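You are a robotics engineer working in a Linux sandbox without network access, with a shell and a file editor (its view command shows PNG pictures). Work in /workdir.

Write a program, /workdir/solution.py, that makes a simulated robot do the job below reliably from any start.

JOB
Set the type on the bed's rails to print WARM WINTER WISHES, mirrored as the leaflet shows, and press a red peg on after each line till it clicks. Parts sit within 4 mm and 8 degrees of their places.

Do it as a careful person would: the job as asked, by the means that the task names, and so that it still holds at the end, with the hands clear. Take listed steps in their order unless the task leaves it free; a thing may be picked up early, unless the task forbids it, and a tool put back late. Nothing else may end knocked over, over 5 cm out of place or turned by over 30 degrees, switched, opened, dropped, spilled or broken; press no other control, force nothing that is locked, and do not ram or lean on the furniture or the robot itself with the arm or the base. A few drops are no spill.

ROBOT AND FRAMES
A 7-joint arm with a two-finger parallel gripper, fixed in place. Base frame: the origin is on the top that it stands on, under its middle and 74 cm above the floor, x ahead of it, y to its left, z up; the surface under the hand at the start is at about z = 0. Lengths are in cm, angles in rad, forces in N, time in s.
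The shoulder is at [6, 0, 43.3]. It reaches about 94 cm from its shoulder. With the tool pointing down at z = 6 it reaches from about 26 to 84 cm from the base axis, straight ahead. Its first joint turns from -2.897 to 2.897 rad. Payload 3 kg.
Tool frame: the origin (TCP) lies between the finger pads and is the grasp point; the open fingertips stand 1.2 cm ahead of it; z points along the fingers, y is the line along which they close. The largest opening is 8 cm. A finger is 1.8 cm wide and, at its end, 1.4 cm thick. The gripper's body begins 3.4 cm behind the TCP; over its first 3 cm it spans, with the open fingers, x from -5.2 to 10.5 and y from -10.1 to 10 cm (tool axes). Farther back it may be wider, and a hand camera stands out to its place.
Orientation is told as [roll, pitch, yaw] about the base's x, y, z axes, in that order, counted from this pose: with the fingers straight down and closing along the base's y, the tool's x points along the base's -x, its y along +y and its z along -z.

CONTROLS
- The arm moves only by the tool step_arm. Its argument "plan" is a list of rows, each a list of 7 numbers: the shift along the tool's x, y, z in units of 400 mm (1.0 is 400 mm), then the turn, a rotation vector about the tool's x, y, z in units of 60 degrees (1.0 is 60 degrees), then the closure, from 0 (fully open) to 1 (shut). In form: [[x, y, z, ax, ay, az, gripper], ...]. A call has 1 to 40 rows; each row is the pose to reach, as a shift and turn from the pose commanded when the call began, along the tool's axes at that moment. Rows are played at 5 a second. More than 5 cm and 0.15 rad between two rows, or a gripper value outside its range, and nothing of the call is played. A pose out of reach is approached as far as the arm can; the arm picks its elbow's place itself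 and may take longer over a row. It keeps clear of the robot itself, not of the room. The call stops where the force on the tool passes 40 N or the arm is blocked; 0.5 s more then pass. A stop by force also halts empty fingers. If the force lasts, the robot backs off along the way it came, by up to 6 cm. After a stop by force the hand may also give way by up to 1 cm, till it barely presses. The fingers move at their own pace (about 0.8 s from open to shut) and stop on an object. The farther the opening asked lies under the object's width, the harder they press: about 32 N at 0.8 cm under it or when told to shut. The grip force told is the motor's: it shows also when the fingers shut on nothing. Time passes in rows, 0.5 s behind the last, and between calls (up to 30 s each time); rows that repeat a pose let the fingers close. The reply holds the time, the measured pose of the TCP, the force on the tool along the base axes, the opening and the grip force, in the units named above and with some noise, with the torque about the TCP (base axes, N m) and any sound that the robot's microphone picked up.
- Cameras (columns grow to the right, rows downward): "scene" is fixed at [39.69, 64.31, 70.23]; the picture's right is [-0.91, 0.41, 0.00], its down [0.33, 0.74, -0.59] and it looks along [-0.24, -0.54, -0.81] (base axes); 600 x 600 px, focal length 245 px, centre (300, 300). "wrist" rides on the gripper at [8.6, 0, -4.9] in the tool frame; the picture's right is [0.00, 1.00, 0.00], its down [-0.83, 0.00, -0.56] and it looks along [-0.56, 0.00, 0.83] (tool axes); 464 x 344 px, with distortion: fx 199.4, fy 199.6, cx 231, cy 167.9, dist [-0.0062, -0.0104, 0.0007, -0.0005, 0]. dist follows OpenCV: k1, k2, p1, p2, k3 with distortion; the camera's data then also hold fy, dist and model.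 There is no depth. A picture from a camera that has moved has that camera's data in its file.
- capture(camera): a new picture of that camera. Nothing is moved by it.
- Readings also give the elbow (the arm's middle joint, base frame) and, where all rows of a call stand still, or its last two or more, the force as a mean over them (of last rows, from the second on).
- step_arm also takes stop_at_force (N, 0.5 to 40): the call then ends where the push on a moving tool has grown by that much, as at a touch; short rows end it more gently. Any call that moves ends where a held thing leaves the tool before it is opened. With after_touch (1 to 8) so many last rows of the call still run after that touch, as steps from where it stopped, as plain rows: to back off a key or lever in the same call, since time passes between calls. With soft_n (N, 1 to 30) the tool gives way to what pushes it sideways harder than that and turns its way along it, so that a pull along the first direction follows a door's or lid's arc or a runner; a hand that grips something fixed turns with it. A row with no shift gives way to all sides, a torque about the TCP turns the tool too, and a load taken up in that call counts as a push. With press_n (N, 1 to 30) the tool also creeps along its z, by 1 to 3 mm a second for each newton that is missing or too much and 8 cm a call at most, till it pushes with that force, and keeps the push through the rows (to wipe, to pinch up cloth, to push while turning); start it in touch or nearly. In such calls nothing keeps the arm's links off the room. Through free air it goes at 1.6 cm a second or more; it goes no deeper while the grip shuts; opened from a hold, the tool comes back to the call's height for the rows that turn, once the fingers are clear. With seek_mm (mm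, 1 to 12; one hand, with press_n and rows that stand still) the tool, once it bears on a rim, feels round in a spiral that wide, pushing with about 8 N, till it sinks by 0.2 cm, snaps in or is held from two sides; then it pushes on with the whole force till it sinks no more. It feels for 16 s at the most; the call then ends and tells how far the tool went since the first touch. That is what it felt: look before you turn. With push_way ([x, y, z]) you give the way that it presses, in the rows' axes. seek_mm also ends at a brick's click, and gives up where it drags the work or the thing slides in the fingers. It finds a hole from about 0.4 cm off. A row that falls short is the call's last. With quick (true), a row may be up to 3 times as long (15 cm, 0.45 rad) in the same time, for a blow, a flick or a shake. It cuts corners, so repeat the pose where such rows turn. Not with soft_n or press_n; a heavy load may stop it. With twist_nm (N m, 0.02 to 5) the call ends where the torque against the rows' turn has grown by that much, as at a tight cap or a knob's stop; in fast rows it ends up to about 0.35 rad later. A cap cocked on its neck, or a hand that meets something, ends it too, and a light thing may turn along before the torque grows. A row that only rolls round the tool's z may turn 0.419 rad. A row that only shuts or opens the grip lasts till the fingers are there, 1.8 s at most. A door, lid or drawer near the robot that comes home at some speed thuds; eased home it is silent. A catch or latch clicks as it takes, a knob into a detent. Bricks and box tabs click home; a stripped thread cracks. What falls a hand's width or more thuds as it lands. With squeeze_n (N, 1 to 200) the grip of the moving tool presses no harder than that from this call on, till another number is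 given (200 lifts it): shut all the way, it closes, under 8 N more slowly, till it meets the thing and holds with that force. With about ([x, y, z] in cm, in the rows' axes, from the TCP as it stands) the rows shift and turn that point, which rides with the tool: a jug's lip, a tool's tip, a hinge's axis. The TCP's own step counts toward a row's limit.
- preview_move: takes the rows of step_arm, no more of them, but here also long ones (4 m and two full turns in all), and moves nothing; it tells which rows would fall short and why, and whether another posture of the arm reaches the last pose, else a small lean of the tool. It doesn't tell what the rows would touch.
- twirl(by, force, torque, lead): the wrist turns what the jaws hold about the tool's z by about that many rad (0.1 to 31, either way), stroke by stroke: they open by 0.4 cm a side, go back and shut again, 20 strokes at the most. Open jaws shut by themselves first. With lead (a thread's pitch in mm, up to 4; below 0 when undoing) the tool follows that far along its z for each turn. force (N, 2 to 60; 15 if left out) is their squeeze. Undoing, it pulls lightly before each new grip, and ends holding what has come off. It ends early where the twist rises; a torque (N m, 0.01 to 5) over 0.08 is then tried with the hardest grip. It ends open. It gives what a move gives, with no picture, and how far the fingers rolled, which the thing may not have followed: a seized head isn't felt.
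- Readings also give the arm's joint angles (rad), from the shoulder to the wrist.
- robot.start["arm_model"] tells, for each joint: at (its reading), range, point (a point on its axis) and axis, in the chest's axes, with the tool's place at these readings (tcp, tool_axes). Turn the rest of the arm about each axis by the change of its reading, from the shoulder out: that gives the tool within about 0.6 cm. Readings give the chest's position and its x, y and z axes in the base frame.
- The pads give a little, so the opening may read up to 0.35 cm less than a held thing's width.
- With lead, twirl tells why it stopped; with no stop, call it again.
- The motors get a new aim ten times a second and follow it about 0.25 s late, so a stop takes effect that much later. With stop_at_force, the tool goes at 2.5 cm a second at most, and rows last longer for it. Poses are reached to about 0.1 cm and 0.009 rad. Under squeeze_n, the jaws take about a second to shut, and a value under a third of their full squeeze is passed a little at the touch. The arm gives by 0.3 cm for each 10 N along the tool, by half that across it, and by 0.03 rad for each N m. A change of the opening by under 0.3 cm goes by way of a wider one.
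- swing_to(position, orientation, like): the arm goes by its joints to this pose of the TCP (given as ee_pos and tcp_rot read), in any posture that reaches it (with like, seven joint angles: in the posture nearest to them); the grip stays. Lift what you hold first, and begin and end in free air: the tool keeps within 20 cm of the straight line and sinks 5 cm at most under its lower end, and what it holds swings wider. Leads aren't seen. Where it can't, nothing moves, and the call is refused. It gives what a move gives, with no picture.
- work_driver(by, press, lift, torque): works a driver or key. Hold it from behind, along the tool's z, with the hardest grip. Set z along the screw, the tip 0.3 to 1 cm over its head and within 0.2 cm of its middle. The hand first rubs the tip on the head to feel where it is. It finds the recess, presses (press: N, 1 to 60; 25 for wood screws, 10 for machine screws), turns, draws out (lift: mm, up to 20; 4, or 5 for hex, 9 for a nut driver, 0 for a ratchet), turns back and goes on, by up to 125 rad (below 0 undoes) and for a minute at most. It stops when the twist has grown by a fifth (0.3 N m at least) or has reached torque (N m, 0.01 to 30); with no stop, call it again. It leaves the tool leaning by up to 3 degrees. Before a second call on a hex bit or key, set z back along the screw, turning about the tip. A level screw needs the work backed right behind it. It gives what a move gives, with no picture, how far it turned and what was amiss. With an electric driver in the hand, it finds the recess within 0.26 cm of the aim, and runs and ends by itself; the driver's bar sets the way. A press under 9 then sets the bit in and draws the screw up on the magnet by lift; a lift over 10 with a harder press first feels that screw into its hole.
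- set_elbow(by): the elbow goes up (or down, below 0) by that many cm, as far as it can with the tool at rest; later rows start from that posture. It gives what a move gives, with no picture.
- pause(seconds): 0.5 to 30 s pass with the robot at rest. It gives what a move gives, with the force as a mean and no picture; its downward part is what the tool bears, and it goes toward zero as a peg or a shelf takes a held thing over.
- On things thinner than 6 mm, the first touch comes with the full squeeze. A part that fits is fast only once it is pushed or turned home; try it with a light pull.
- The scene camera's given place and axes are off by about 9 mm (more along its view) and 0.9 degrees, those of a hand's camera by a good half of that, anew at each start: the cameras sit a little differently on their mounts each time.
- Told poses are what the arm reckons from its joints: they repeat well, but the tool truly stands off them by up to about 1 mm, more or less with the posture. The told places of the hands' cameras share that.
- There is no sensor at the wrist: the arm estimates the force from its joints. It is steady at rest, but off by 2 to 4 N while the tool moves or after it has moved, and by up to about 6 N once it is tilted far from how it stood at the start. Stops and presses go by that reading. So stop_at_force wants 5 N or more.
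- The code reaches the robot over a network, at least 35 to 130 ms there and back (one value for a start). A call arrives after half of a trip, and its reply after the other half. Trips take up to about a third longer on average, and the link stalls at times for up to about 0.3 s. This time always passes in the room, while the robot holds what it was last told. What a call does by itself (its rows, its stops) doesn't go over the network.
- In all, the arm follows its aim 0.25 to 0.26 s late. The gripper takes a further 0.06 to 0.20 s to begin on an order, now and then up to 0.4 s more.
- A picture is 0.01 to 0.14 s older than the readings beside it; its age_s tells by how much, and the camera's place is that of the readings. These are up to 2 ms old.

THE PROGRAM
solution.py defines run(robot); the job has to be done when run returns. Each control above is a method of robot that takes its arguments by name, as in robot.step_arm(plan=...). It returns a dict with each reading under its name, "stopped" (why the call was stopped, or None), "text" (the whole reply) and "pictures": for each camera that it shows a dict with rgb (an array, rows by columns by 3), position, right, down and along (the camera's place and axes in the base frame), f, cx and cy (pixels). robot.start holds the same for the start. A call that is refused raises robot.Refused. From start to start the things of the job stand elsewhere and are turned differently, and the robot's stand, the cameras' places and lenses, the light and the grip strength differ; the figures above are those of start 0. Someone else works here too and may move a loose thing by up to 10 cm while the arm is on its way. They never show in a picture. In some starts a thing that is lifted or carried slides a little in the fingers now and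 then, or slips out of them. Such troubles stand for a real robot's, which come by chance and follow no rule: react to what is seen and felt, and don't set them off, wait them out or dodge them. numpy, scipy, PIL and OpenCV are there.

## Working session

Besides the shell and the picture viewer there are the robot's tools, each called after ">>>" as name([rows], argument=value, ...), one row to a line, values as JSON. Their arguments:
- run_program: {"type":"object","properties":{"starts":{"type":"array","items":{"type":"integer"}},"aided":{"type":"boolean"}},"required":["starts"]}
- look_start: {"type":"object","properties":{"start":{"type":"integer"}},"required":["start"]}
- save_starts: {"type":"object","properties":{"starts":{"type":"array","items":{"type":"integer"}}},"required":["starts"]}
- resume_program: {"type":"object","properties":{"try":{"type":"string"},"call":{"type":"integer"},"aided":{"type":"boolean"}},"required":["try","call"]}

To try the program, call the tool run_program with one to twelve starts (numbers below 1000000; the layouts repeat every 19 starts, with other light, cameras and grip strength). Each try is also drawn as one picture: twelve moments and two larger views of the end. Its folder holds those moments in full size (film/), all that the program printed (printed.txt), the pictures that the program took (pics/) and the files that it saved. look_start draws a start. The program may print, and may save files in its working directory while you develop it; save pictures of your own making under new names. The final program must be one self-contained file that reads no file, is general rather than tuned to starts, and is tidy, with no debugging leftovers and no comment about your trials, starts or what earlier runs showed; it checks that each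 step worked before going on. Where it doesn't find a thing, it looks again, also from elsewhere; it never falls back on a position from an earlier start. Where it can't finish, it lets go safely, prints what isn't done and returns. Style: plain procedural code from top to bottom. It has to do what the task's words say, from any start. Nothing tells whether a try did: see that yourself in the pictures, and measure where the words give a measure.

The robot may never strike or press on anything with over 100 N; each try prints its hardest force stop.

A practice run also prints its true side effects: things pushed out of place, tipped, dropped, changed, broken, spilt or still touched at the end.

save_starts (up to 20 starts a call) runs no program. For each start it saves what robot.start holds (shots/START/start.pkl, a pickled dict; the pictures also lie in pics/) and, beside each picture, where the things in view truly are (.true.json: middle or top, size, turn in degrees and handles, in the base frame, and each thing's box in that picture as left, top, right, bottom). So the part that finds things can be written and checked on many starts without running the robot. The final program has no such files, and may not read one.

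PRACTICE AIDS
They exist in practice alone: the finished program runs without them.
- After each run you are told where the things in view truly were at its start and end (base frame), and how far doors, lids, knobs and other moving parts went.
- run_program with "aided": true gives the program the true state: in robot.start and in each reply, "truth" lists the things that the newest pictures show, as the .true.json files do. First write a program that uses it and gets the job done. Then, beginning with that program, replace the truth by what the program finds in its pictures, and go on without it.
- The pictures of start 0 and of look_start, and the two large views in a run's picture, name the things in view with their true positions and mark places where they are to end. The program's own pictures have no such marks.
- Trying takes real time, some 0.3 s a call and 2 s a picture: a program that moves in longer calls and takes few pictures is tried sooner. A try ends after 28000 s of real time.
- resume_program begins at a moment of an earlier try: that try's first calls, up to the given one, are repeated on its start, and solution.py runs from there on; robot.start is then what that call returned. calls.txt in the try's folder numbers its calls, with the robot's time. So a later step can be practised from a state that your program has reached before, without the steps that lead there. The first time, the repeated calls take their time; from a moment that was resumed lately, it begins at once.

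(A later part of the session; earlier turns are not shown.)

```bash
cd /workdir && cat build.sh && wc -l src/*.py dbg.py && cat src/00_head.py src/10_geom.py src/20_arm.py src/30_move.py
```

```text
#!/bin/bash
cd /workdir; cat src/[0-8]*.py > lib.py; cat dbg.py >> lib.py; cp lib.py solution.py; cat ${1:-src/90_run.py} >> solution.py
   74 src/00_head.py
   73 src/10_geom.py
  143 src/20_arm.py
  116 src/30_move.py
  105 src/40_cam.py
   88 src/50_edges.py
   76 src/55_bed.py
  461 src/60_parts.py
  165 src/70_grasp.py
  408 src/80_hand.py
   41 src/90_run.py
   27 dbg.py
 1777 total
"""Sets WARM WINTER WISHES in wooden type on the bed's rails and pegs each line.

Lengths are in cm and angles in rad. A pose is a 4 x 4 matrix in the base frame.
The bed's frame lies on the table under the bed's middle, with x along the rails
toward the brass stops and y toward the leaflet. A block's frame lies in its middle,
with x along its groove, y toward the head of its letter and z out of its face.
"""
from functools import lru_cache
from itertools import product
from types import SimpleNamespace

import cv2
import numpy as np
from scipy.optimize import least_squares
from scipy.spatial.transform import Rotation

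MAT_SIZE, MAT_RIM, MAT_TOP, MAT_MIDDLE = (66.62, 26.6), 0.4, 0.9, (0.0, 4.48)
BED_SIZE, BED_EDGE, BED_TOP = (23.1, 15.22), 1.9, 2.05
RAILS, RAIL_LENGTHS, RAIL_TOP = (4.8, 0.0, -4.8), (12.66, 12.82, 12.73), 2.55
STUDS, STUD_TOP = (-6.94, -7.12, -7.02), 3.2
STOP_SIZE, STOP_TOP, STOP_FACE = (0.8, 3.0), 3.3, 7.0
LEAFLET_SIZE, LEAFLET_LEAN, LEAFLET_FOOT = (42.0, 29.7), 0.52, (0.0, 23.5)
PLATE = ((-25.0, -12.6, 0.0), (15.0, 21.7, 10.0))

LINES = ("WARM*", "WINTER", "WISHES")
WIDTHS = {"W": 3.02, "A": 2.22, "R": 2.12, "M": 2.32, "*": 2.73, "I": 1.31, "N": 2.04, "T": 2.35, "E": 1.93,
          "S": 2.18, "H": 2.01}
SYMMETRIC = "IN*"
LOOKALIKE_TURNS = {"*": (np.pi / 3, -np.pi / 3), "S": (np.pi,), "H": (np.pi,)}
BLOCK_LENGTH, BLOCK_HEIGHT, RELIEF = 3.0, 2.3, 0.2
GROOVE_WIDTH, GROOVE_DEPTH = 0.48, 0.68
PEG, PEG_RADIUS, PEG_HEIGHT, PEG_CHAMFER = "o", 1.08, 2.2, 0.15

# Outlines of the mirrored letters in mm, clockwise, with their holes counterclockwise.
GLYPHS = {
    "W": [[(-13.5, 11.5), (-9.2, 11.5), (-5.8, -4.5), (-2.3, 11.5), (2.3, 11.5), (5.8, -4.5), (9.2, 11.5),
           (13.5, 11.5), (8.4, -11.5), (3.5, -11.5), (0, 4.5), (-3.5, -11.5), (-8.4, -11.5)]],
    "A": [[(-9.6, -11.5), (-2.3, 11.5), (2.3, 11.5), (9.6, -11.5), (5.3, -11.5), (3.6, -6), (-3.6, -6), (-5.3, -11.5)],
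          [(-2.4, -2), (2.4, -2), (0, 5.8)]],
    "R": [[(9, 11.5), (9, -11.5), (4.8, -11.5), (4.8, -2.8), (0.2, -2.8), (-4.5, -11.5), (-9, -11.5), (-4, -2),
           (-7.2, 0.5), (-8.2, 4.5), (-7, 9), (-2.5, 11.5)],
          [(4.8, 7.6), (-2, 7.6), (-4, 4.4), (-2, 1.2), (4.8, 1.2)]],
    "M": [[(-10.1, 11.5), (-4.5, 11.5), (0, -3.5), (4.5, 11.5), (10.1, 11.5), (10.1, -11.5), (6.2, -11.5), (6.2, 4),
           (1.4, -11.5), (-1.4, -11.5), (-6.2, 4), (-6.2, -11.5), (-10.1, -11.5)]],
    "*": [[(radius * np.cos(np.radians(arm + by)), -radius * np.sin(np.radians(arm + by))) for arm in range(0, 360, 60)
           for by, radius in ((0, 12.3), (7, 11.3), (18, 8.4), (30, 9.4), (42, 8.4), (53, 11.3))]],
    "I": [[(-2.1, 11.5), (2.1, 11.5), (2.1, -11.5), (-2.1, -11.5)]],
    "N": [[(-8.6, 11.5), (-4.5, 11.5), (-4.5, -5), (3.7, 11.5), (8.6, 11.5), (8.6, -11.5), (4.5, -11.5), (4.5, 5),
           (-3.7, -11.5), (-8.6, -11.5)]],
    "T": [[(-8.4, 11.5), (8.4, 11.5), (8.4, 7.6), (2.1, 7.6), (2.1, -11.5), (-2.1, -11.5), (-2.1, 7.6), (-8.4, 7.6)]],
    "E": [[(-7.5, 11.5), (8, 11.5), (8, -11.5), (-8, -11.5), (-8, -7.7), (3.8, -7.7), (3.8, -2), (-6.5, -2),
           (-6.5, 2), (3.8, 2), (3.8, 7.6), (-7.5, 7.6)]],
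    "S": [[(-7.8, 5.6), (-6, 9.6), (-2, 11.7), (2, 11.7), (6, 9.6), (7.7, 5), (6, 0.7), (2, -1.5), (-2.5, -2.8),
           (-4.2, -5), (-2.5, -7.5), (0.5, -8), (3.5, -7), (4.8, -4.6), (8.6, -5.4), (6.5, -9.7), (2, -11.9),
           (-2, -11.9), (-6.5, -9.7), (-8.5, -5), (-6.5, -0.5), (-2, 1.7), (2, 2.9), (3.3, 5), (2, 7.2), (0, 7.8),
           (-2.7, 7), (-3.8, 4.9)]],
    "H": [[(-8.6, 11.5), (-4.3, 11.5), (-4.3, 2.5), (4.3, 2.5), (4.3, 11.5), (8.6, 11.5), (8.6, -11.5), (4.3, -11.5),
           (4.3, -1.6), (-4.3, -1.6), (-4.3, -11.5), (-8.6, -11.5)]],
}

UNREAD = "?"
CREASE, CROWN, ROUND, DARK, GLYPH = range(5)
WARM, INK, RED = (1, 0, -1), (1, -2, 1), (1, -1, 0)
CAMERA_AT, SIGHT_TILT = (8.6, 0.0, -4.9), 0.42
DOWN = np.diag([-1.0, 1.0, -1.0])
UP = np.array([0.0, 0.0, 1.0])

# Views that cover the bed and the table: the point in the bed's frame, the distance, the slant and the heading.
BED_VIEWS = ((0, 8, 28, 0.3, 1.57), (0, 0, 18, 0.42, 2.9), (0, 0, 17, 0.0, 1.57), (0, 0, 18, 0.42, 0.2))
TABLE_VIEWS = ((-14, 19, 20, 0.3, 0.4), (-12, -14, 22, 0.2, 1.57), (-33, -11, 22, 0.2, 1.57), (-37, 5, 22, 0.2, 1.57),
               (-33, 18, 21, 0.1, 1.57), (-11, 19, 21, 0.0, 1.57), (11, 19, 21, 0.0, 1.57), (32, 18, 21, 0.1, 1.57),
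               (34, 4, 22, 0.2, 1.57), (29, -8, 22, 0.2, 1.57), (9, -14, 22, 0.2, 1.57), (14, 19, 20, 0.3, 2.7))

now = SimpleNamespace()


# ---------------------------------------------------------------- geometry

def pose(place=(0, 0, 0), axes=np.eye(3)):
    result = np.eye(4)
    result[:3, :3], result[:3, 3] = axes, place
    return result


def turn(x=0.0, y=0.0, z=0.0):
    return Rotation.from_rotvec([x, y, z]).as_matrix()


def flat_pose(x, y, yaw, z=0.0):
    return pose((x, y, z), turn(z=yaw))


def nudge(step):
    """The small motion given as a shift and a rotation vector."""
    return pose(step[:3], turn(*step[3:6]))


def shifted(frame, by):
    return pose(frame[:3, 3] + by, frame[:3, :3])


def carry(frame, points):
    return np.asarray(points, float) @ frame[:3, :3].T + frame[:3, 3]


def local(frame, points):
    return (np.asarray(points, float) - frame[:3, 3]) @ frame[:3, :3]


def yaw_of(frame):
    return np.arctan2(frame[1, 0], frame[0, 0])


def rotation_vector(axes):
    return Rotation.from_matrix(axes).as_rotvec()


def apart(a, b):
    """The distance and the angle between two poses."""
    return (np.linalg.norm(a[:3, 3] - b[:3, 3]),
            np.linalg.norm(rotation_vector(a[:3, :3].T @ b[:3, :3])))


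def unit(vectors):
    vectors = np.asarray(vectors, float)
    return vectors / np.maximum(np.linalg.norm(vectors, axis=-1, keepdims=True), 1e-9)


def grid(*ranges):
    return np.stack(np.meshgrid(*ranges, indexing="ij"), -1).reshape(-1, len(ranges))


def box(low, high, frame=np.eye(4)):
    """A box between two corners, as the pose of its middle and its half sizes."""
    low, high = np.array(low, float), np.array(high, float)
    return frame @ pose((low + high) / 2), (high - low) / 2


def box_distance(solid, points):
    beyond = np.abs(local(solid[0], points)) - solid[1]
    return np.linalg.norm(np.maximum(beyond, 0), axis=-1) + np.minimum(beyond.max(-1), 0)


def box_skin(low, high, spacing):
    """Points spread over the faces of a box."""
    points = grid(*[np.linspace(a, b, int(np.ceil((b - a) / spacing)) + 1) for a, b in zip(low, high)])
    return points[(np.isclose(points, low) | np.isclose(points, high)).any(1)]


# ---------------------------------------------------------------- the arm's model

def read_arm_model(start):
    model = start["arm_model"]
    chest = pose(start["chest position"], np.array(start["chest axes"]).T)
    now.joint_zero = np.array(model["at"])
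    now.joint_range = np.array(model["range"])
    now.joint_points = carry(chest, model["point"])
    now.joint_axes = unit(np.array(model["axis"]) @ chest[:3, :3].T)
    now.tool_zero = told_pose(start)


def told_pose(reply):
    return pose(reply["ee_pos"], Rotation.from_euler("xyz", reply["tcp_rot"]).as_matrix() @ DOWN)


def arm_shape(joints):
    """Tool poses, joint points and joint axes for rows of joint angles."""
    link = np.tile(np.eye(4), (len(joints), 1, 1))
    points, axes = [], []
    for k, (point, axis) in enumerate(zip(now.joint_points, now.joint_axes)):
        points.append(link[:, :3, :3] @ point + link[:, :3, 3])
        axes.append(link[:, :3, :3] @ axis)
        step = np.tile(np.eye(4), (len(joints), 1, 1))
        step[:, :3, :3] = Rotation.from_rotvec(np.outer(joints[:, k] - now.joint_zero[k], axis)).as_matrix()
        step[:, :3, 3] = point - step[:, :3, :3] @ point
        link = link @ step
    return link @ now.tool_zero, np.stack(points, 1), np.stack(axes, 1)


def solve_joints(tools, seeds=None):
    """Joint angles for many tool poses, and for each whether it is reached."""
    tools = np.asarray(tools)
    low, high = now.joint_range[:, 0] + 0.04, now.joint_range[:, 1] - 0.04
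    if seeds is None:
        wrist = tools[:, :3, 3] - 20 * tools[:, :3, 2] - now.joint_points[0]
        heading = np.arctan2(wrist[:, 1], wrist[:, 0])
        roll = heading - np.arctan2(-tools[:, 0, 1], tools[:, 1, 1])
        middle = (low[6] + high[6]) / 2
        seeds = np.tile([0, 0.4, 0, 2.2, 0, 0.5, 0], (len(tools), 1))
        seeds[:, 0], seeds[:, 6] = heading, (roll - middle + np.pi) % (2 * np.pi) - np.pi + middle
    joints = np.clip(np.broadcast_to(seeds, (len(tools), 7)), low, high)
    for step in range(30):
        reached, points, axes = arm_shape(joints)
        miss = np.hstack([(tools[:, :3, 3] - reached[:, :3, 3]) / 30,
                          rotation_vector(tools[:, :3, :3] @ reached[:, :3, :3].transpose(0, 2, 1))])
        slopes = np.concatenate([np.cross(axes, reached[:, None, :3, 3] - points) / 30, axes], 2)
        room = np.minimum(joints - low, high - joints)
        drift = 0.3 * np.clip(0.3 - room, 0, 1) * np.sign((low + high) / 2 - joints)
        drift[:, 2] -= 0.1 * joints[:, 2]
        drift *= step < 22
        wanted = miss - np.einsum("nk,nkj->nj", drift, slopes)
        weighted = slopes * np.clip(room / 0.1, 0.05, 1)[:, :, None]
        pull = np.linalg.solve(slopes.transpose(0, 2, 1) @ weighted + 1e-3 * np.eye(6), wanted[:, :, None])
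        change = drift + (weighted @ pull)[:, :, 0]
        change *= 0.4 / np.maximum(np.abs(change).max(1, keepdims=True), 0.4)
        joints = np.clip(joints + change, low, high)
    return joints, np.abs(miss).max(1) < 0.003


def posture_strain(joints):
    """Grows as joints near their limits or the arm nears its full stretch."""
    room = np.minimum(joints - now.joint_range[:, 0], now.joint_range[:, 1] - joints)
    return (np.clip(1 - room / 0.3, 0, 1) ** 2).sum(1) + np.clip((0.95 - joints[:, 3]) / 0.4, 0, 2) ** 2


# ---------------------------------------------------------------- keeping clear

HAND_POINTS = np.vstack([
    box_skin((-2.2, -10.1, -5.4), (2.2, 10.1, -3.5), 1.7),
    box_skin((-3.2, -10.4, -10.5), (3.2, 10.4, -5.4), 3.5),
    box_skin((-5.2, -4.5, -10.5), (-3.2, 4.5, -5.0), 2.3),
    box_skin((7.2, -1.8, -7.6), (11.2, 1.8, -3.4), 1.8),
    box_skin((-6.5, -6.5, -15.5), (6.5, 6.5, -11.5), 6.5)])
FINGER_SECTIONS = ((1.2, 1.4), (0.6, 1.45), (0.0, 1.5), (-0.7, 1.65), (-1.5, 2.2), (-2.4, 2.6), (-3.4, 2.7))


def finger_points(opening):
    return np.array([(x, side * (opening / 2 + part * thick), z) for z, thick in FINGER_SECTIONS
                     for x in (-0.9, 0, 0.9) for part in (0, 0.5, 1) for side in (-1, 1)])


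def big_solids():
    """The table, the wall with what stands along it, the leaflet and the robot's stand."""
    width, height = LEAFLET_SIZE
    return [box((-200, -200, -50), (200, 200, 0)),
            box((-200, 43, 0), (200, 200, 200), now.bed),
            box((-200, 31, 0), (-30, 43, 12), now.bed),
            box((48, 27, 0), (200, 43, 14), now.bed),
            box((-width / 2, 0, -30), (width / 2, height, 0), now.leaflet),
            box(*PLATE),
            box((-10, -8, 10), (13.5, 8, 45)),
            box((-25, 8, 10), (-10, 22, 120))]


def fixtures():
    """The mat, the bed and the stops."""
    middle, half = np.array(MAT_MIDDLE), np.array(MAT_SIZE) / 2 + MAT_RIM
    return [box((*(middle - half), -5), (*(middle + half), MAT_TOP), now.bed),
            box((-BED_SIZE[0] / 2, -BED_SIZE[1] / 2, -5), (BED_SIZE[0] / 2, BED_SIZE[1] / 2, BED_TOP), now.bed)
            ] + [box((STOP_FACE, rail - 1.5, 0), (STOP_FACE + STOP_SIZE[0], rail + 1.5, STOP_TOP), now.bed) for rail in RAILS]


def small_solids(but=None):
    """The fixtures with the rails and the studs, and all known parts but one."""
    rails = [box((STOP_FACE - length, rail - 0.2, 0), (STOP_FACE, rail + 0.2, RAIL_TOP), now.bed)
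             for length, rail in zip(RAIL_LENGTHS, RAILS)]
    studs = [box((stud - 0.3, rail - 0.3, 0), (stud + 0.3, rail + 0.3, STUD_TOP), now.bed) for stud, rail in zip(STUDS, RAILS)]
    return fixtures() + rails + studs + [(part.pose, part.size / 2) for part in now.parts
                                         if part is not but and part is not now.held]


def clearance(tools, points, solids):
    """For each tool pose, the least distance from the given tool points to the solids."""
    tools = np.asarray(tools)
    spots = points @ tools[:, :3, :3].transpose(0, 2, 1) + tools[:, None, :3, 3]
    span = np.linalg.norm(points, axis=1).max()
    least = np.full(len(tools), 3.0)
    for solid in solids:
        near = box_distance(solid, tools[:, :3, 3]) < span + 3
        if near.any():
            least[near] = np.minimum(least[near], box_distance(solid, spots[near]).min(1))
    return least


def arm_clearance(joints):
    """For each posture, the least distance from the wrist and the forearm to the big solids."""
    tools, points, axes = arm_shape(joints)
    elbow, wrist, side = points[:, 3], points[:, 5], axes[:, 5]
    balls = np.stack([tools[:, :3, 3] - 17 * tools[:, :3, 2], tools[:, :3, 3] - 25 * tools[:, :3, 2],
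                      wrist, wrist + 8 * side, 0.7 * wrist + 0.3 * elbow + 7 * side,
                      0.4 * wrist + 0.6 * elbow], 1)
    return np.min([box_distance(solid, balls).min(1) for solid in big_solids()], 0) - 5.5


def free_room(tools, joints, opening):
    """How far the whole robot stays from everything, beyond its safety margin."""
    points = np.vstack([HAND_POINTS, finger_points(opening)])
    if now.held:
        points = np.vstack([points, carry(now.grip, box_skin(-now.held.size / 2, now.held.size / 2, 1.0))])
    return np.minimum(clearance(tools, points, big_solids() + small_solids()), arm_clearance(joints)) - 1.2


# ---------------------------------------------------------------- moving

def note(reply):
    now.reply = reply
    now.tool = told_pose(reply)
    now.joints = np.array(reply["joint angles"])
    if now.held:
        now.held.pose = now.tool @ now.grip
    return reply


def play(poses, opening=None, **options):
    """Runs the tool through nearby poses in one call; an opening is kept from then on."""
    if opening is not None:
        now.opening = opening
    rows = []
    for target in poses:
        step = np.linalg.inv(now.tool) @ target
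        rows.append([*(step[:3, 3] / 40), *(rotation_vector(step[:3, :3]) / (np.pi / 3)), 1 - now.opening / 8])
    reply = note(now.robot.step_arm(plan=np.array(rows).tolist(), **options))
    distance, angle = apart(now.tool, poses[-1])
    return not reply["stopped"] and distance < 1.2 and angle < 0.05


def line(start, end, stride=4.5):
    """Poses on the straight way from one pose to another."""
    distance, angle = apart(start, end)
    count = int(max(1, np.ceil(distance / stride), np.ceil(angle / 0.14)))
    vector = rotation_vector(start[:3, :3].T @ end[:3, :3])
    return [pose(start[:3, 3] + part * (end[:3, 3] - start[:3, 3]), start[:3, :3] @ turn(*(part * vector)))
            for part in np.arange(1, count + 1) / count]


def follow(poses, opening=None):
    """Runs the tool along a fine path, in as few rows and calls as the controls allow."""
    rows, last = [], now.tool
    for target, ahead in zip(poses, poses[1:] + [None]):
        distance, angle = apart(last, target if ahead is None else ahead)
        if ahead is None or distance > 4.5 or angle > 0.14:
            rows += line(last, target)
            last = target
    while rows:
        count = 1
        while count < min(len(rows), 40) and apart(now.tool, rows[count])[1] < 3.0:
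            count += 1
        if not play(rows[:count], opening):
            return False
        rows = rows[count:]
    return True


def joint_path(tools, postures):
    """Poses and postures that lead through the given ones, evenly in the joints."""
    poses, steps = [], []
    errors = np.linalg.inv(arm_shape(np.array(postures))[0]) @ np.array(tools)
    errors = np.hstack([errors[:, :3, 3], rotation_vector(errors[:, :3, :3])])
    for k in range(len(tools) - 1):
        count = int(max(np.abs(postures[k + 1] - postures[k]).max() / 0.035, apart(tools[k], tools[k + 1])[0])) + 1
        parts = np.arange(1, count + 1)[:, None] / count
        joints = postures[k] + parts * (postures[k + 1] - postures[k])
        poses += [tool @ nudge(errors[k] + part * (errors[k + 1] - errors[k]))
                  for tool, part in zip(arm_shape(joints)[0], parts)]
        steps.append(joints)
    return poses, np.vstack(steps)


def raised(tool, posture, height):
    """A pose above the given one, drawn toward the arm's easy range as far as it must be."""
    outward = unit((tool[:3, 3] - now.joint_points[0]) * [1, 1, 0])
    tools = [shifted(tool, UP * height + outward * out) for out in (0, -3, 3, -7, 7, -12, 12, -20)]
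    joints, reached = solve_joints(tools, posture)
    best = np.argmax(np.minimum(free_room(tools, joints, now.opening), 0.5) + 10 * reached)
    return tools[best], joints[best]


def travel(target, posture, opening=None):
    """Goes through free air to a pose, on the lowest way that is clear."""
    widest = max(now.opening, opening or 0, now.reply["gripper_width"])
    best = None
    for height in (0, 1.5, 3.5, 7, 12, 20):
        tools, postures = [now.tool, target], [now.joints, posture]
        if height:
            over = [raised(tool, joints, height) for tool, joints in zip(tools, postures)]
            tools[1:1], postures[1:1] = zip(*over)
        poses, joints = joint_path(tools, postures)
        checked = np.array([now.tool] + poses[::2] + [target])
        room = free_room(checked, np.vstack([now.joints, joints[::2], posture]), widest)
        allowed = [room[end] + 0.25 * np.linalg.norm(checked[:, :3, 3] - checked[end, :3, 3], axis=1) for end in (0, -1)]
        spare = (room - np.minimum(np.min(allowed, 0), 0)).min()
        if best is None or spare > best[0]:
            best = spare, poses
        if spare > -0.2:
            break
    DBG('travel', height, round(best[0], 2), len(best[1]))
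    if best[0] < -1.0:
        return False
    return follow(best[1], opening)


def creep(target, force, stride=0.5):
    """Moves straight to a pose and stops at a touch; tells whether it got there."""
    return play(line(now.tool, target, max(stride, apart(now.tool, target)[0] / 39)), stop_at_force=force)


def rise(height):
    """Lifts the tool straight along its pads, gently at first."""
    way = rising_way(now.tool)
    clear = shifted(now.tool, min(height, 1.8) * way)
    return play(line(now.tool, clear, 0.6) + line(clear, shifted(now.tool, height * way), 2.0))


def rising_way(tool):
    """The most upward way that runs along the pads."""
    return unit(UP - tool[:3, 1] * tool[2, 1])
```

```bash
cd /workdir && cat src/40_cam.py src/50_edges.py src/55_bed.py
```

```text
# ---------------------------------------------------------------- pictures

def make_view(picture, on_hand):
    axes = Rotation.from_matrix(np.array([picture["right"], picture["down"], picture["along"]], float).T)
    rgb = np.asarray(picture["rgb"])
    return SimpleNamespace(
        told=pose(picture["position"], axes.as_matrix()), on_hand=on_hand, tool=now.tool,
        opening=now.reply["gripper_width"], rgb=rgb, maps={},
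        focal=np.array([picture["f"], picture.get("fy", picture["f"])], float),
        centre=np.array([picture["cx"], picture["cy"]], float) - 0.5,
        dist=np.array(picture.get("dist", np.zeros(5)), float))


def snap(camera="wrist"):
    view = make_view(now.robot.capture(camera=camera)["pictures"][camera], camera == "wrist")
    SAVE(view)
    return view


def camera_of(view):
    return view.told @ now.mount if view.on_hand else view.told


def project(view, points, camera=None):
    seen = local(camera_of(view) if camera is None else camera, points)
    depth = np.maximum(seen[..., 2], 0.01)
    x, y = seen[..., 0] / depth, seen[..., 1] / depth
    square = np.minimum(x * x + y * y, 3.0)
    k1, k2, p1, p2 = view.dist[:4]
    scale = 1 + square * (k1 + square * k2)
    return np.stack([x * scale + 2 * p1 * x * y + p2 * (square + 2 * x * x),
                     y * scale + 2 * p2 * x * y + p1 * (square + 2 * y * y)], -1) * view.focal + view.centre


def rays(view, pixels):
    plain = cv2.undistortPoints(((np.reshape(pixels, (-1, 1, 2)) - view.centre) / view.focal), np.eye(3), view.dist)
    return unit(np.c_[plain[:, 0], np.ones(len(plain))] @ camera_of(view)[:3, :3].T)


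def sample(image, pixels):
    """The image's values at an array of pixel places; zero outside of it."""
    flat = pixels.reshape(-1, 2).astype(np.float32)
    padded = np.resize(flat, (len(flat) // 1024 + 1, 1024, 2))
    values = cv2.remap(image, padded, None, cv2.INTER_LINEAR)
    return values.reshape(-1, *image.shape[2:])[:len(flat)].reshape(pixels.shape[:-1] + image.shape[2:])


def greenness(view):
    red, green, blue = cv2.split(cv2.GaussianBlur(view.rgb.astype(np.float32), (0, 0), 1.0) + 6)
    return np.clip(np.minimum(np.log(green / red) / 0.25, np.log(green / blue) / 0.1 + 1), 0, 1)


def find_mat(views):
    """The bed's rough pose, from the mat's green shape as the views show it from above."""
    xs, ys = np.arange(-40.0, 120.0), np.arange(-80.0, 110.0)
    spots = grid(xs, ys, [MAT_TOP])
    green = np.max([sample(greenness(view), project(view, spots)) for view in views], 0)
    green = green.reshape(len(xs), len(ys)).astype(np.float32)
    patch = grid(np.arange(-42.0, 43), np.arange(-42.0, 43), [0])
    best = 0, None
    for yaw in np.radians(np.arange(0, 360, 2)):
        at = (patch @ turn(z=yaw))[:, :2]
        on_mat = np.clip((np.array(MAT_SIZE) / 2 - np.abs(at - MAT_MIDDLE)).min(1) + 0.5, 0, 1)
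        on_bed = np.clip((np.array(BED_SIZE) / 2 - np.abs(at)).min(1) + 0.5, 0, 1)
        shape = on_mat - on_bed
        match = cv2.matchTemplate(green, (2 * shape - 1).reshape(85, 85).astype(np.float32), cv2.TM_CCORR)
        i, j = np.unravel_index(match.argmax(), match.shape)
        if match[i, j] / shape.sum() > best[0]:
            best = match[i, j] / shape.sum(), flat_pose(xs[i + 42], ys[j + 42], yaw)
    return best


def view_poses(target, distances, headings, slants):
    """Tool poses whose camera sees a point clear of the fingers, and the choices that gave each."""
    choices = grid(distances, headings, slants)
    tools = []
    for distance, heading, slant in choices:
        axes = turn(z=heading) @ turn(y=SIGHT_TILT - slant) @ DOWN
        sight = axes @ [-np.sin(SIGHT_TILT), 0, np.cos(SIGHT_TILT)]
        tools.append(pose(target - distance * sight - axes @ CAMERA_AT, axes))
    return np.array(tools), choices


def go_to_best(tools, costs, opening=None):
    """Goes to the free pose with the least cost and effort; tells its number, or None."""
    joints, reached = solve_joints(tools)
    costs = costs + posture_strain(joints) + 0.3 * np.abs(joints - now.joints).max(1)
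    order = [k for k in np.argsort(costs) if reached[k]]
    order = [k for k, room in zip(order, free_room(tools[order], joints[order], 8.0)) if room > 1.0] if order else []
    for k in order[:4]:
        if travel(tools[k], joints[k], opening):
            return k
    return None


def look_at(target, distance, slant, heading=None):
    """A wrist picture of a point, taken as nearly as can be from the distance and the side asked for."""
    headings = (heading or 0.0) + np.radians(np.arange(-180, 180, 20))
    tools, choices = view_poses(target, distance + np.array([0, 4, 9, 15]), headings, slant + np.arange(-0.5, 0.6, 0.25))
    costs = 0.12 * (choices[:, 0] - distance) + 1.5 * np.abs(choices[:, 2] - slant)
    if heading is not None:
        costs += np.abs(choices[:, 1] - heading)
    return [] if go_to_best(tools, costs, 8.0) is None else [snap()]


# ---------------------------------------------------------------- fitting models to edges

def tones(view):
    """The picture on a scale where its grain is about even."""
    if "tones" not in view.maps:
        view.maps["tones"] = np.sqrt(cv2.GaussianBlur(view.rgb.astype(np.float32), (0, 0), 0.5) + 4)
    return view.maps["tones"]


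def open_view(view, margin=5):
    """1 where the picture shows the room and not the robot's hand."""
    if ("open", margin) not in view.maps:
        mask = np.ones(view.rgb.shape[:2], np.uint8)
        if view.on_hand:
            points = finger_points(view.opening)
            for side in (-1, 1):
                for near, far in zip(FINGER_SECTIONS, FINGER_SECTIONS[1:]):
                    piece = points[(points[:, 1] * side >= 0) & np.isin(points[:, 2], (near[0], far[0]))]
                    corners = cv2.convexHull(project(view, carry(view.tool, piece)).astype(np.int32))
                    cv2.fillConvexPoly(mask, corners, 0)
            body = carry(view.tool, [(2.2, 0, -3.7)])
            mask[int(project(view, body)[0, 1]):] = 0
        mask = cv2.erode(mask, np.ones((2 * margin + 1,) * 2, np.uint8)).astype(np.float32)
        mask[[0, -1]] = mask[:, [0, -1]] = 0
        view.maps["open", margin] = mask
    return view.maps["open", margin]


def edge_points(segments, spacing, inset=0.0):
    """Points along straight edges, the edges' directions there and each point's edge number."""
    points, directions, numbers = [], [], []
    for number, (start, end) in enumerate(np.asarray(segments, float)):
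        length = np.linalg.norm(end - start)
        count = max(1, round((length - 2 * inset) / spacing))
        along = inset + (np.arange(count) + 0.5) * (length - 2 * inset) / count
        points.append(start + along[:, None] * unit(end - start))
        directions.append(np.tile(unit(end - start), (count, 1)))
        numbers += [number] * count
    return np.vstack(points), np.vstack(directions), np.array(numbers)


def outline(middle, size, height):
    """The four edges of a level rectangle, counterclockwise."""
    corners = np.array([(-1, -1), (1, -1), (1, 1), (-1, 1)]) * np.array(size) / 2 + middle
    corners = np.c_[corners, np.full(4, height)]
    return np.stack([corners, np.roll(corners, -1, 0)], 1)


def hidden(eye, points, solids):
    """Which points have one of the solids between them and the eye."""
    result = np.zeros(len(points), bool)
    for frame, half in solids:
        start, way = local(frame, eye), (points - eye) @ frame[:3, :3] + 1e-9
        a, b = (-half - start) / way, (half - start) / way
        enter, leave = np.minimum(a, b).max(1), np.maximum(a, b).min(1)
        result |= (enter < leave) & (enter < 0.995) & (leave > 0)
    return result


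def seek_edges(view, image, points, directions, reach, signed=False, margin=5):
    """Searches across each projected edge point for the strongest step of the image.

    Gives the places found, the normals there and the steps' strengths, zero where
    nothing is seen. A signed search wants the image to fall to the edge's right.
    """
    pixels = project(view, points)
    along = unit(project(view, points + 0.05 * directions) - pixels)
    normals = along[:, ::-1] * [-1, 1]
    offsets = np.arange(-reach - 1, reach + 1.01, 0.5)
    spots = pixels[:, None] + offsets[:, None] * normals[:, None]
    profile = sum(sample(image, spots + shift * along[:, None]) for shift in (-1, 0, 1)) / 3
    steps = profile[:, :-2] - profile[:, 2:]
    steps = np.maximum(steps, 0) if signed else np.linalg.norm(steps, axis=-1)
    peaks = (steps[:, 1:-1] >= steps[:, :-2]) & (steps[:, 1:-1] > steps[:, 2:])
    peaks &= sample(open_view(view, margin), spots[:, 2:-2]) > 0.99
    worth = peaks * steps[:, 1:-1] * np.exp(-0.7 * (offsets[2:-2] / reach) ** 2)
    best, rows = worth.argmax(1), np.arange(len(points))
    before, peak, after = (steps[rows, best + k] for k in range(3))
    offset = offsets[best + 2] + 0.25 * (after - before) / np.maximum(2 * peak - before - after, 1e-6)
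    strength = np.where((worth[rows, best] > 0) & (sample(open_view(view, margin), pixels) > 0.99), peak, 0)
    return pixels + np.clip(offset, -reach, reach)[:, None] * normals, normals, strength


def edge_misses(view, points, found, camera=None):
    places, normals, weights = found
    return ((project(view, points, camera) - places) * normals).sum(1) * weights


# ---------------------------------------------------------------- the bed, the leaflet and the camera's mount

def tint(view, mix):
    return tones(view) @ np.float32(mix) / tones(view).mean(2)


def bed_edges(view, bed, reach, with_mat):
    """Points on the edges of the bed, its stops and the mat, and where the view shows them."""
    segments = [outline(MAT_MIDDLE, MAT_SIZE, MAT_TOP), outline((0, 0), BED_SIZE, BED_EDGE)[:, ::-1]]
    segments += [outline((STOP_FACE + STOP_SIZE[0] / 2, rail), STOP_SIZE, STOP_TOP) for rail in RAILS]
    points, directions, numbers = edge_points(np.vstack(segments), 0.7, 0.25)
    spots, directions = carry(bed, points), directions @ bed[:3, :3].T
    camera = camera_of(view)
    eye = camera[:3, 3]
    behind = ((eye - spots) * np.cross(UP, directions)).sum(1)
    usable = (local(camera, spots)[:, 2] > 3) & (np.linalg.norm(spots - eye, axis=1) < 45)
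    usable &= ~hidden(eye, spots, [(part.pose, part.size / 2 + 0.3) for part in now.parts])
    green = usable & (((numbers < 4) & with_mat) | ((numbers // 4 == 1) & (behind < 0.5)))
    brass = usable & (numbers >= 8) & (behind > -0.5) & (reach < 6)
    kept, found = [np.zeros((0, 3))], [(np.zeros((0, 2)), np.zeros((0, 2)), np.zeros(0))]
    for chosen, mix, least in ((green, (-0.75, 1, -0.25), 0.025), (brass, (0.5, 0.5, -1), 0.04)):
        if chosen.any():
            places, normals, strength = seek_edges(view, tint(view, mix), spots[chosen], directions[chosen],
                                                   reach, signed=True, margin=15 if reach > 10 else 5)
            seen = strength > least
            kept.append(points[chosen][seen])
            found.append((places[seen], normals[seen], np.ones(seen.sum())))
    return np.vstack(kept), [np.concatenate(column) for column in zip(*found)]


def calibrate(views):
    """Fits the wrist camera's place on its mount and the bed's pose; tells whether they fit."""
    values = np.r_[np.zeros(6), now.bed[:2, 3], yaw_of(now.bed)]
    spread = np.array([1, 1, 1, 0.02, 0.02, 0.02, 10, 10, 1])
    prior = values.copy()
    for reach in (24, 14, 8, 4, 2, 2):
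        seen = [bed_edges(view, now.bed, reach, True) for view in views]

        def misses(values):
            mount, bed = nudge(values[:6]), flat_pose(*values[6:])
            return np.concatenate([edge_misses(view, carry(bed, points), found, view.told @ mount)
                                   for view, (points, found) in zip(views, seen)] + [(values - prior) / spread])

        fit = least_squares(misses, values, loss="soft_l1", f_scale=max(0.4, reach / 8), x_scale=spread, max_nfev=12)
        values = fit.x
        now.mount, now.bed = nudge(values[:6]), flat_pose(*values[6:])
    DBG('calib', values[:3], np.degrees(values[3:6]), values[6:8], np.degrees(values[8]), len(fit.fun), np.median(np.abs(fit.fun)))
    return len(fit.fun) > 120 * len(views) / 2 and np.median(np.abs(fit.fun)) < 0.75


def find_leaflet(views):
    """Fits the leaflet's pose to its foot and lower sides, where its paper meets the table's wood."""
    half = LEAFLET_SIZE[0] / 2
    corners = np.array([(half, 5, 0), (half, 0, 0), (-half, 0, 0), (-half, 5, 0)])
    points, directions, _ = edge_points(np.stack([corners[:-1], corners[1:]], 1), 0.6, 0.4)

    def leaflet(values):
        return now.bed @ flat_pose(*values) @ pose(axes=turn(x=np.pi / 2 - LEAFLET_LEAN))

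    prior = values = np.array([*LEAFLET_FOOT, 0.0])
    for reach in (30, 15, 6, 3):
        seen = []
        for view in views:
            spots = carry(leaflet(values), points)
            places, normals, strength = seek_edges(view, tint(view, (1, 0, -1)), spots,
                                                   directions @ leaflet(values)[:3, :3].T, reach, signed=True)
            good = (strength > 0.02) & (np.linalg.norm(spots - camera_of(view)[:3, 3], axis=1) < 45)
            paper = sample(greenness(view), places + 3 * normals) < 0.3
            seen.append((view, points[good & paper], (places[good & paper], normals[good & paper], 1.0)))
        values = least_squares(lambda values: np.concatenate(
            [edge_misses(view, carry(leaflet(values), kept), found) for view, kept, found in seen]
            + [(values - prior) / (3, 3, 0.1)]), values, loss="cauchy", f_scale=reach / 4).x
    DBG('leaflet', values[:2], np.degrees(values[2]), sum(len(s[1]) for s in seen))
    now.leaflet = leaflet(values)
```

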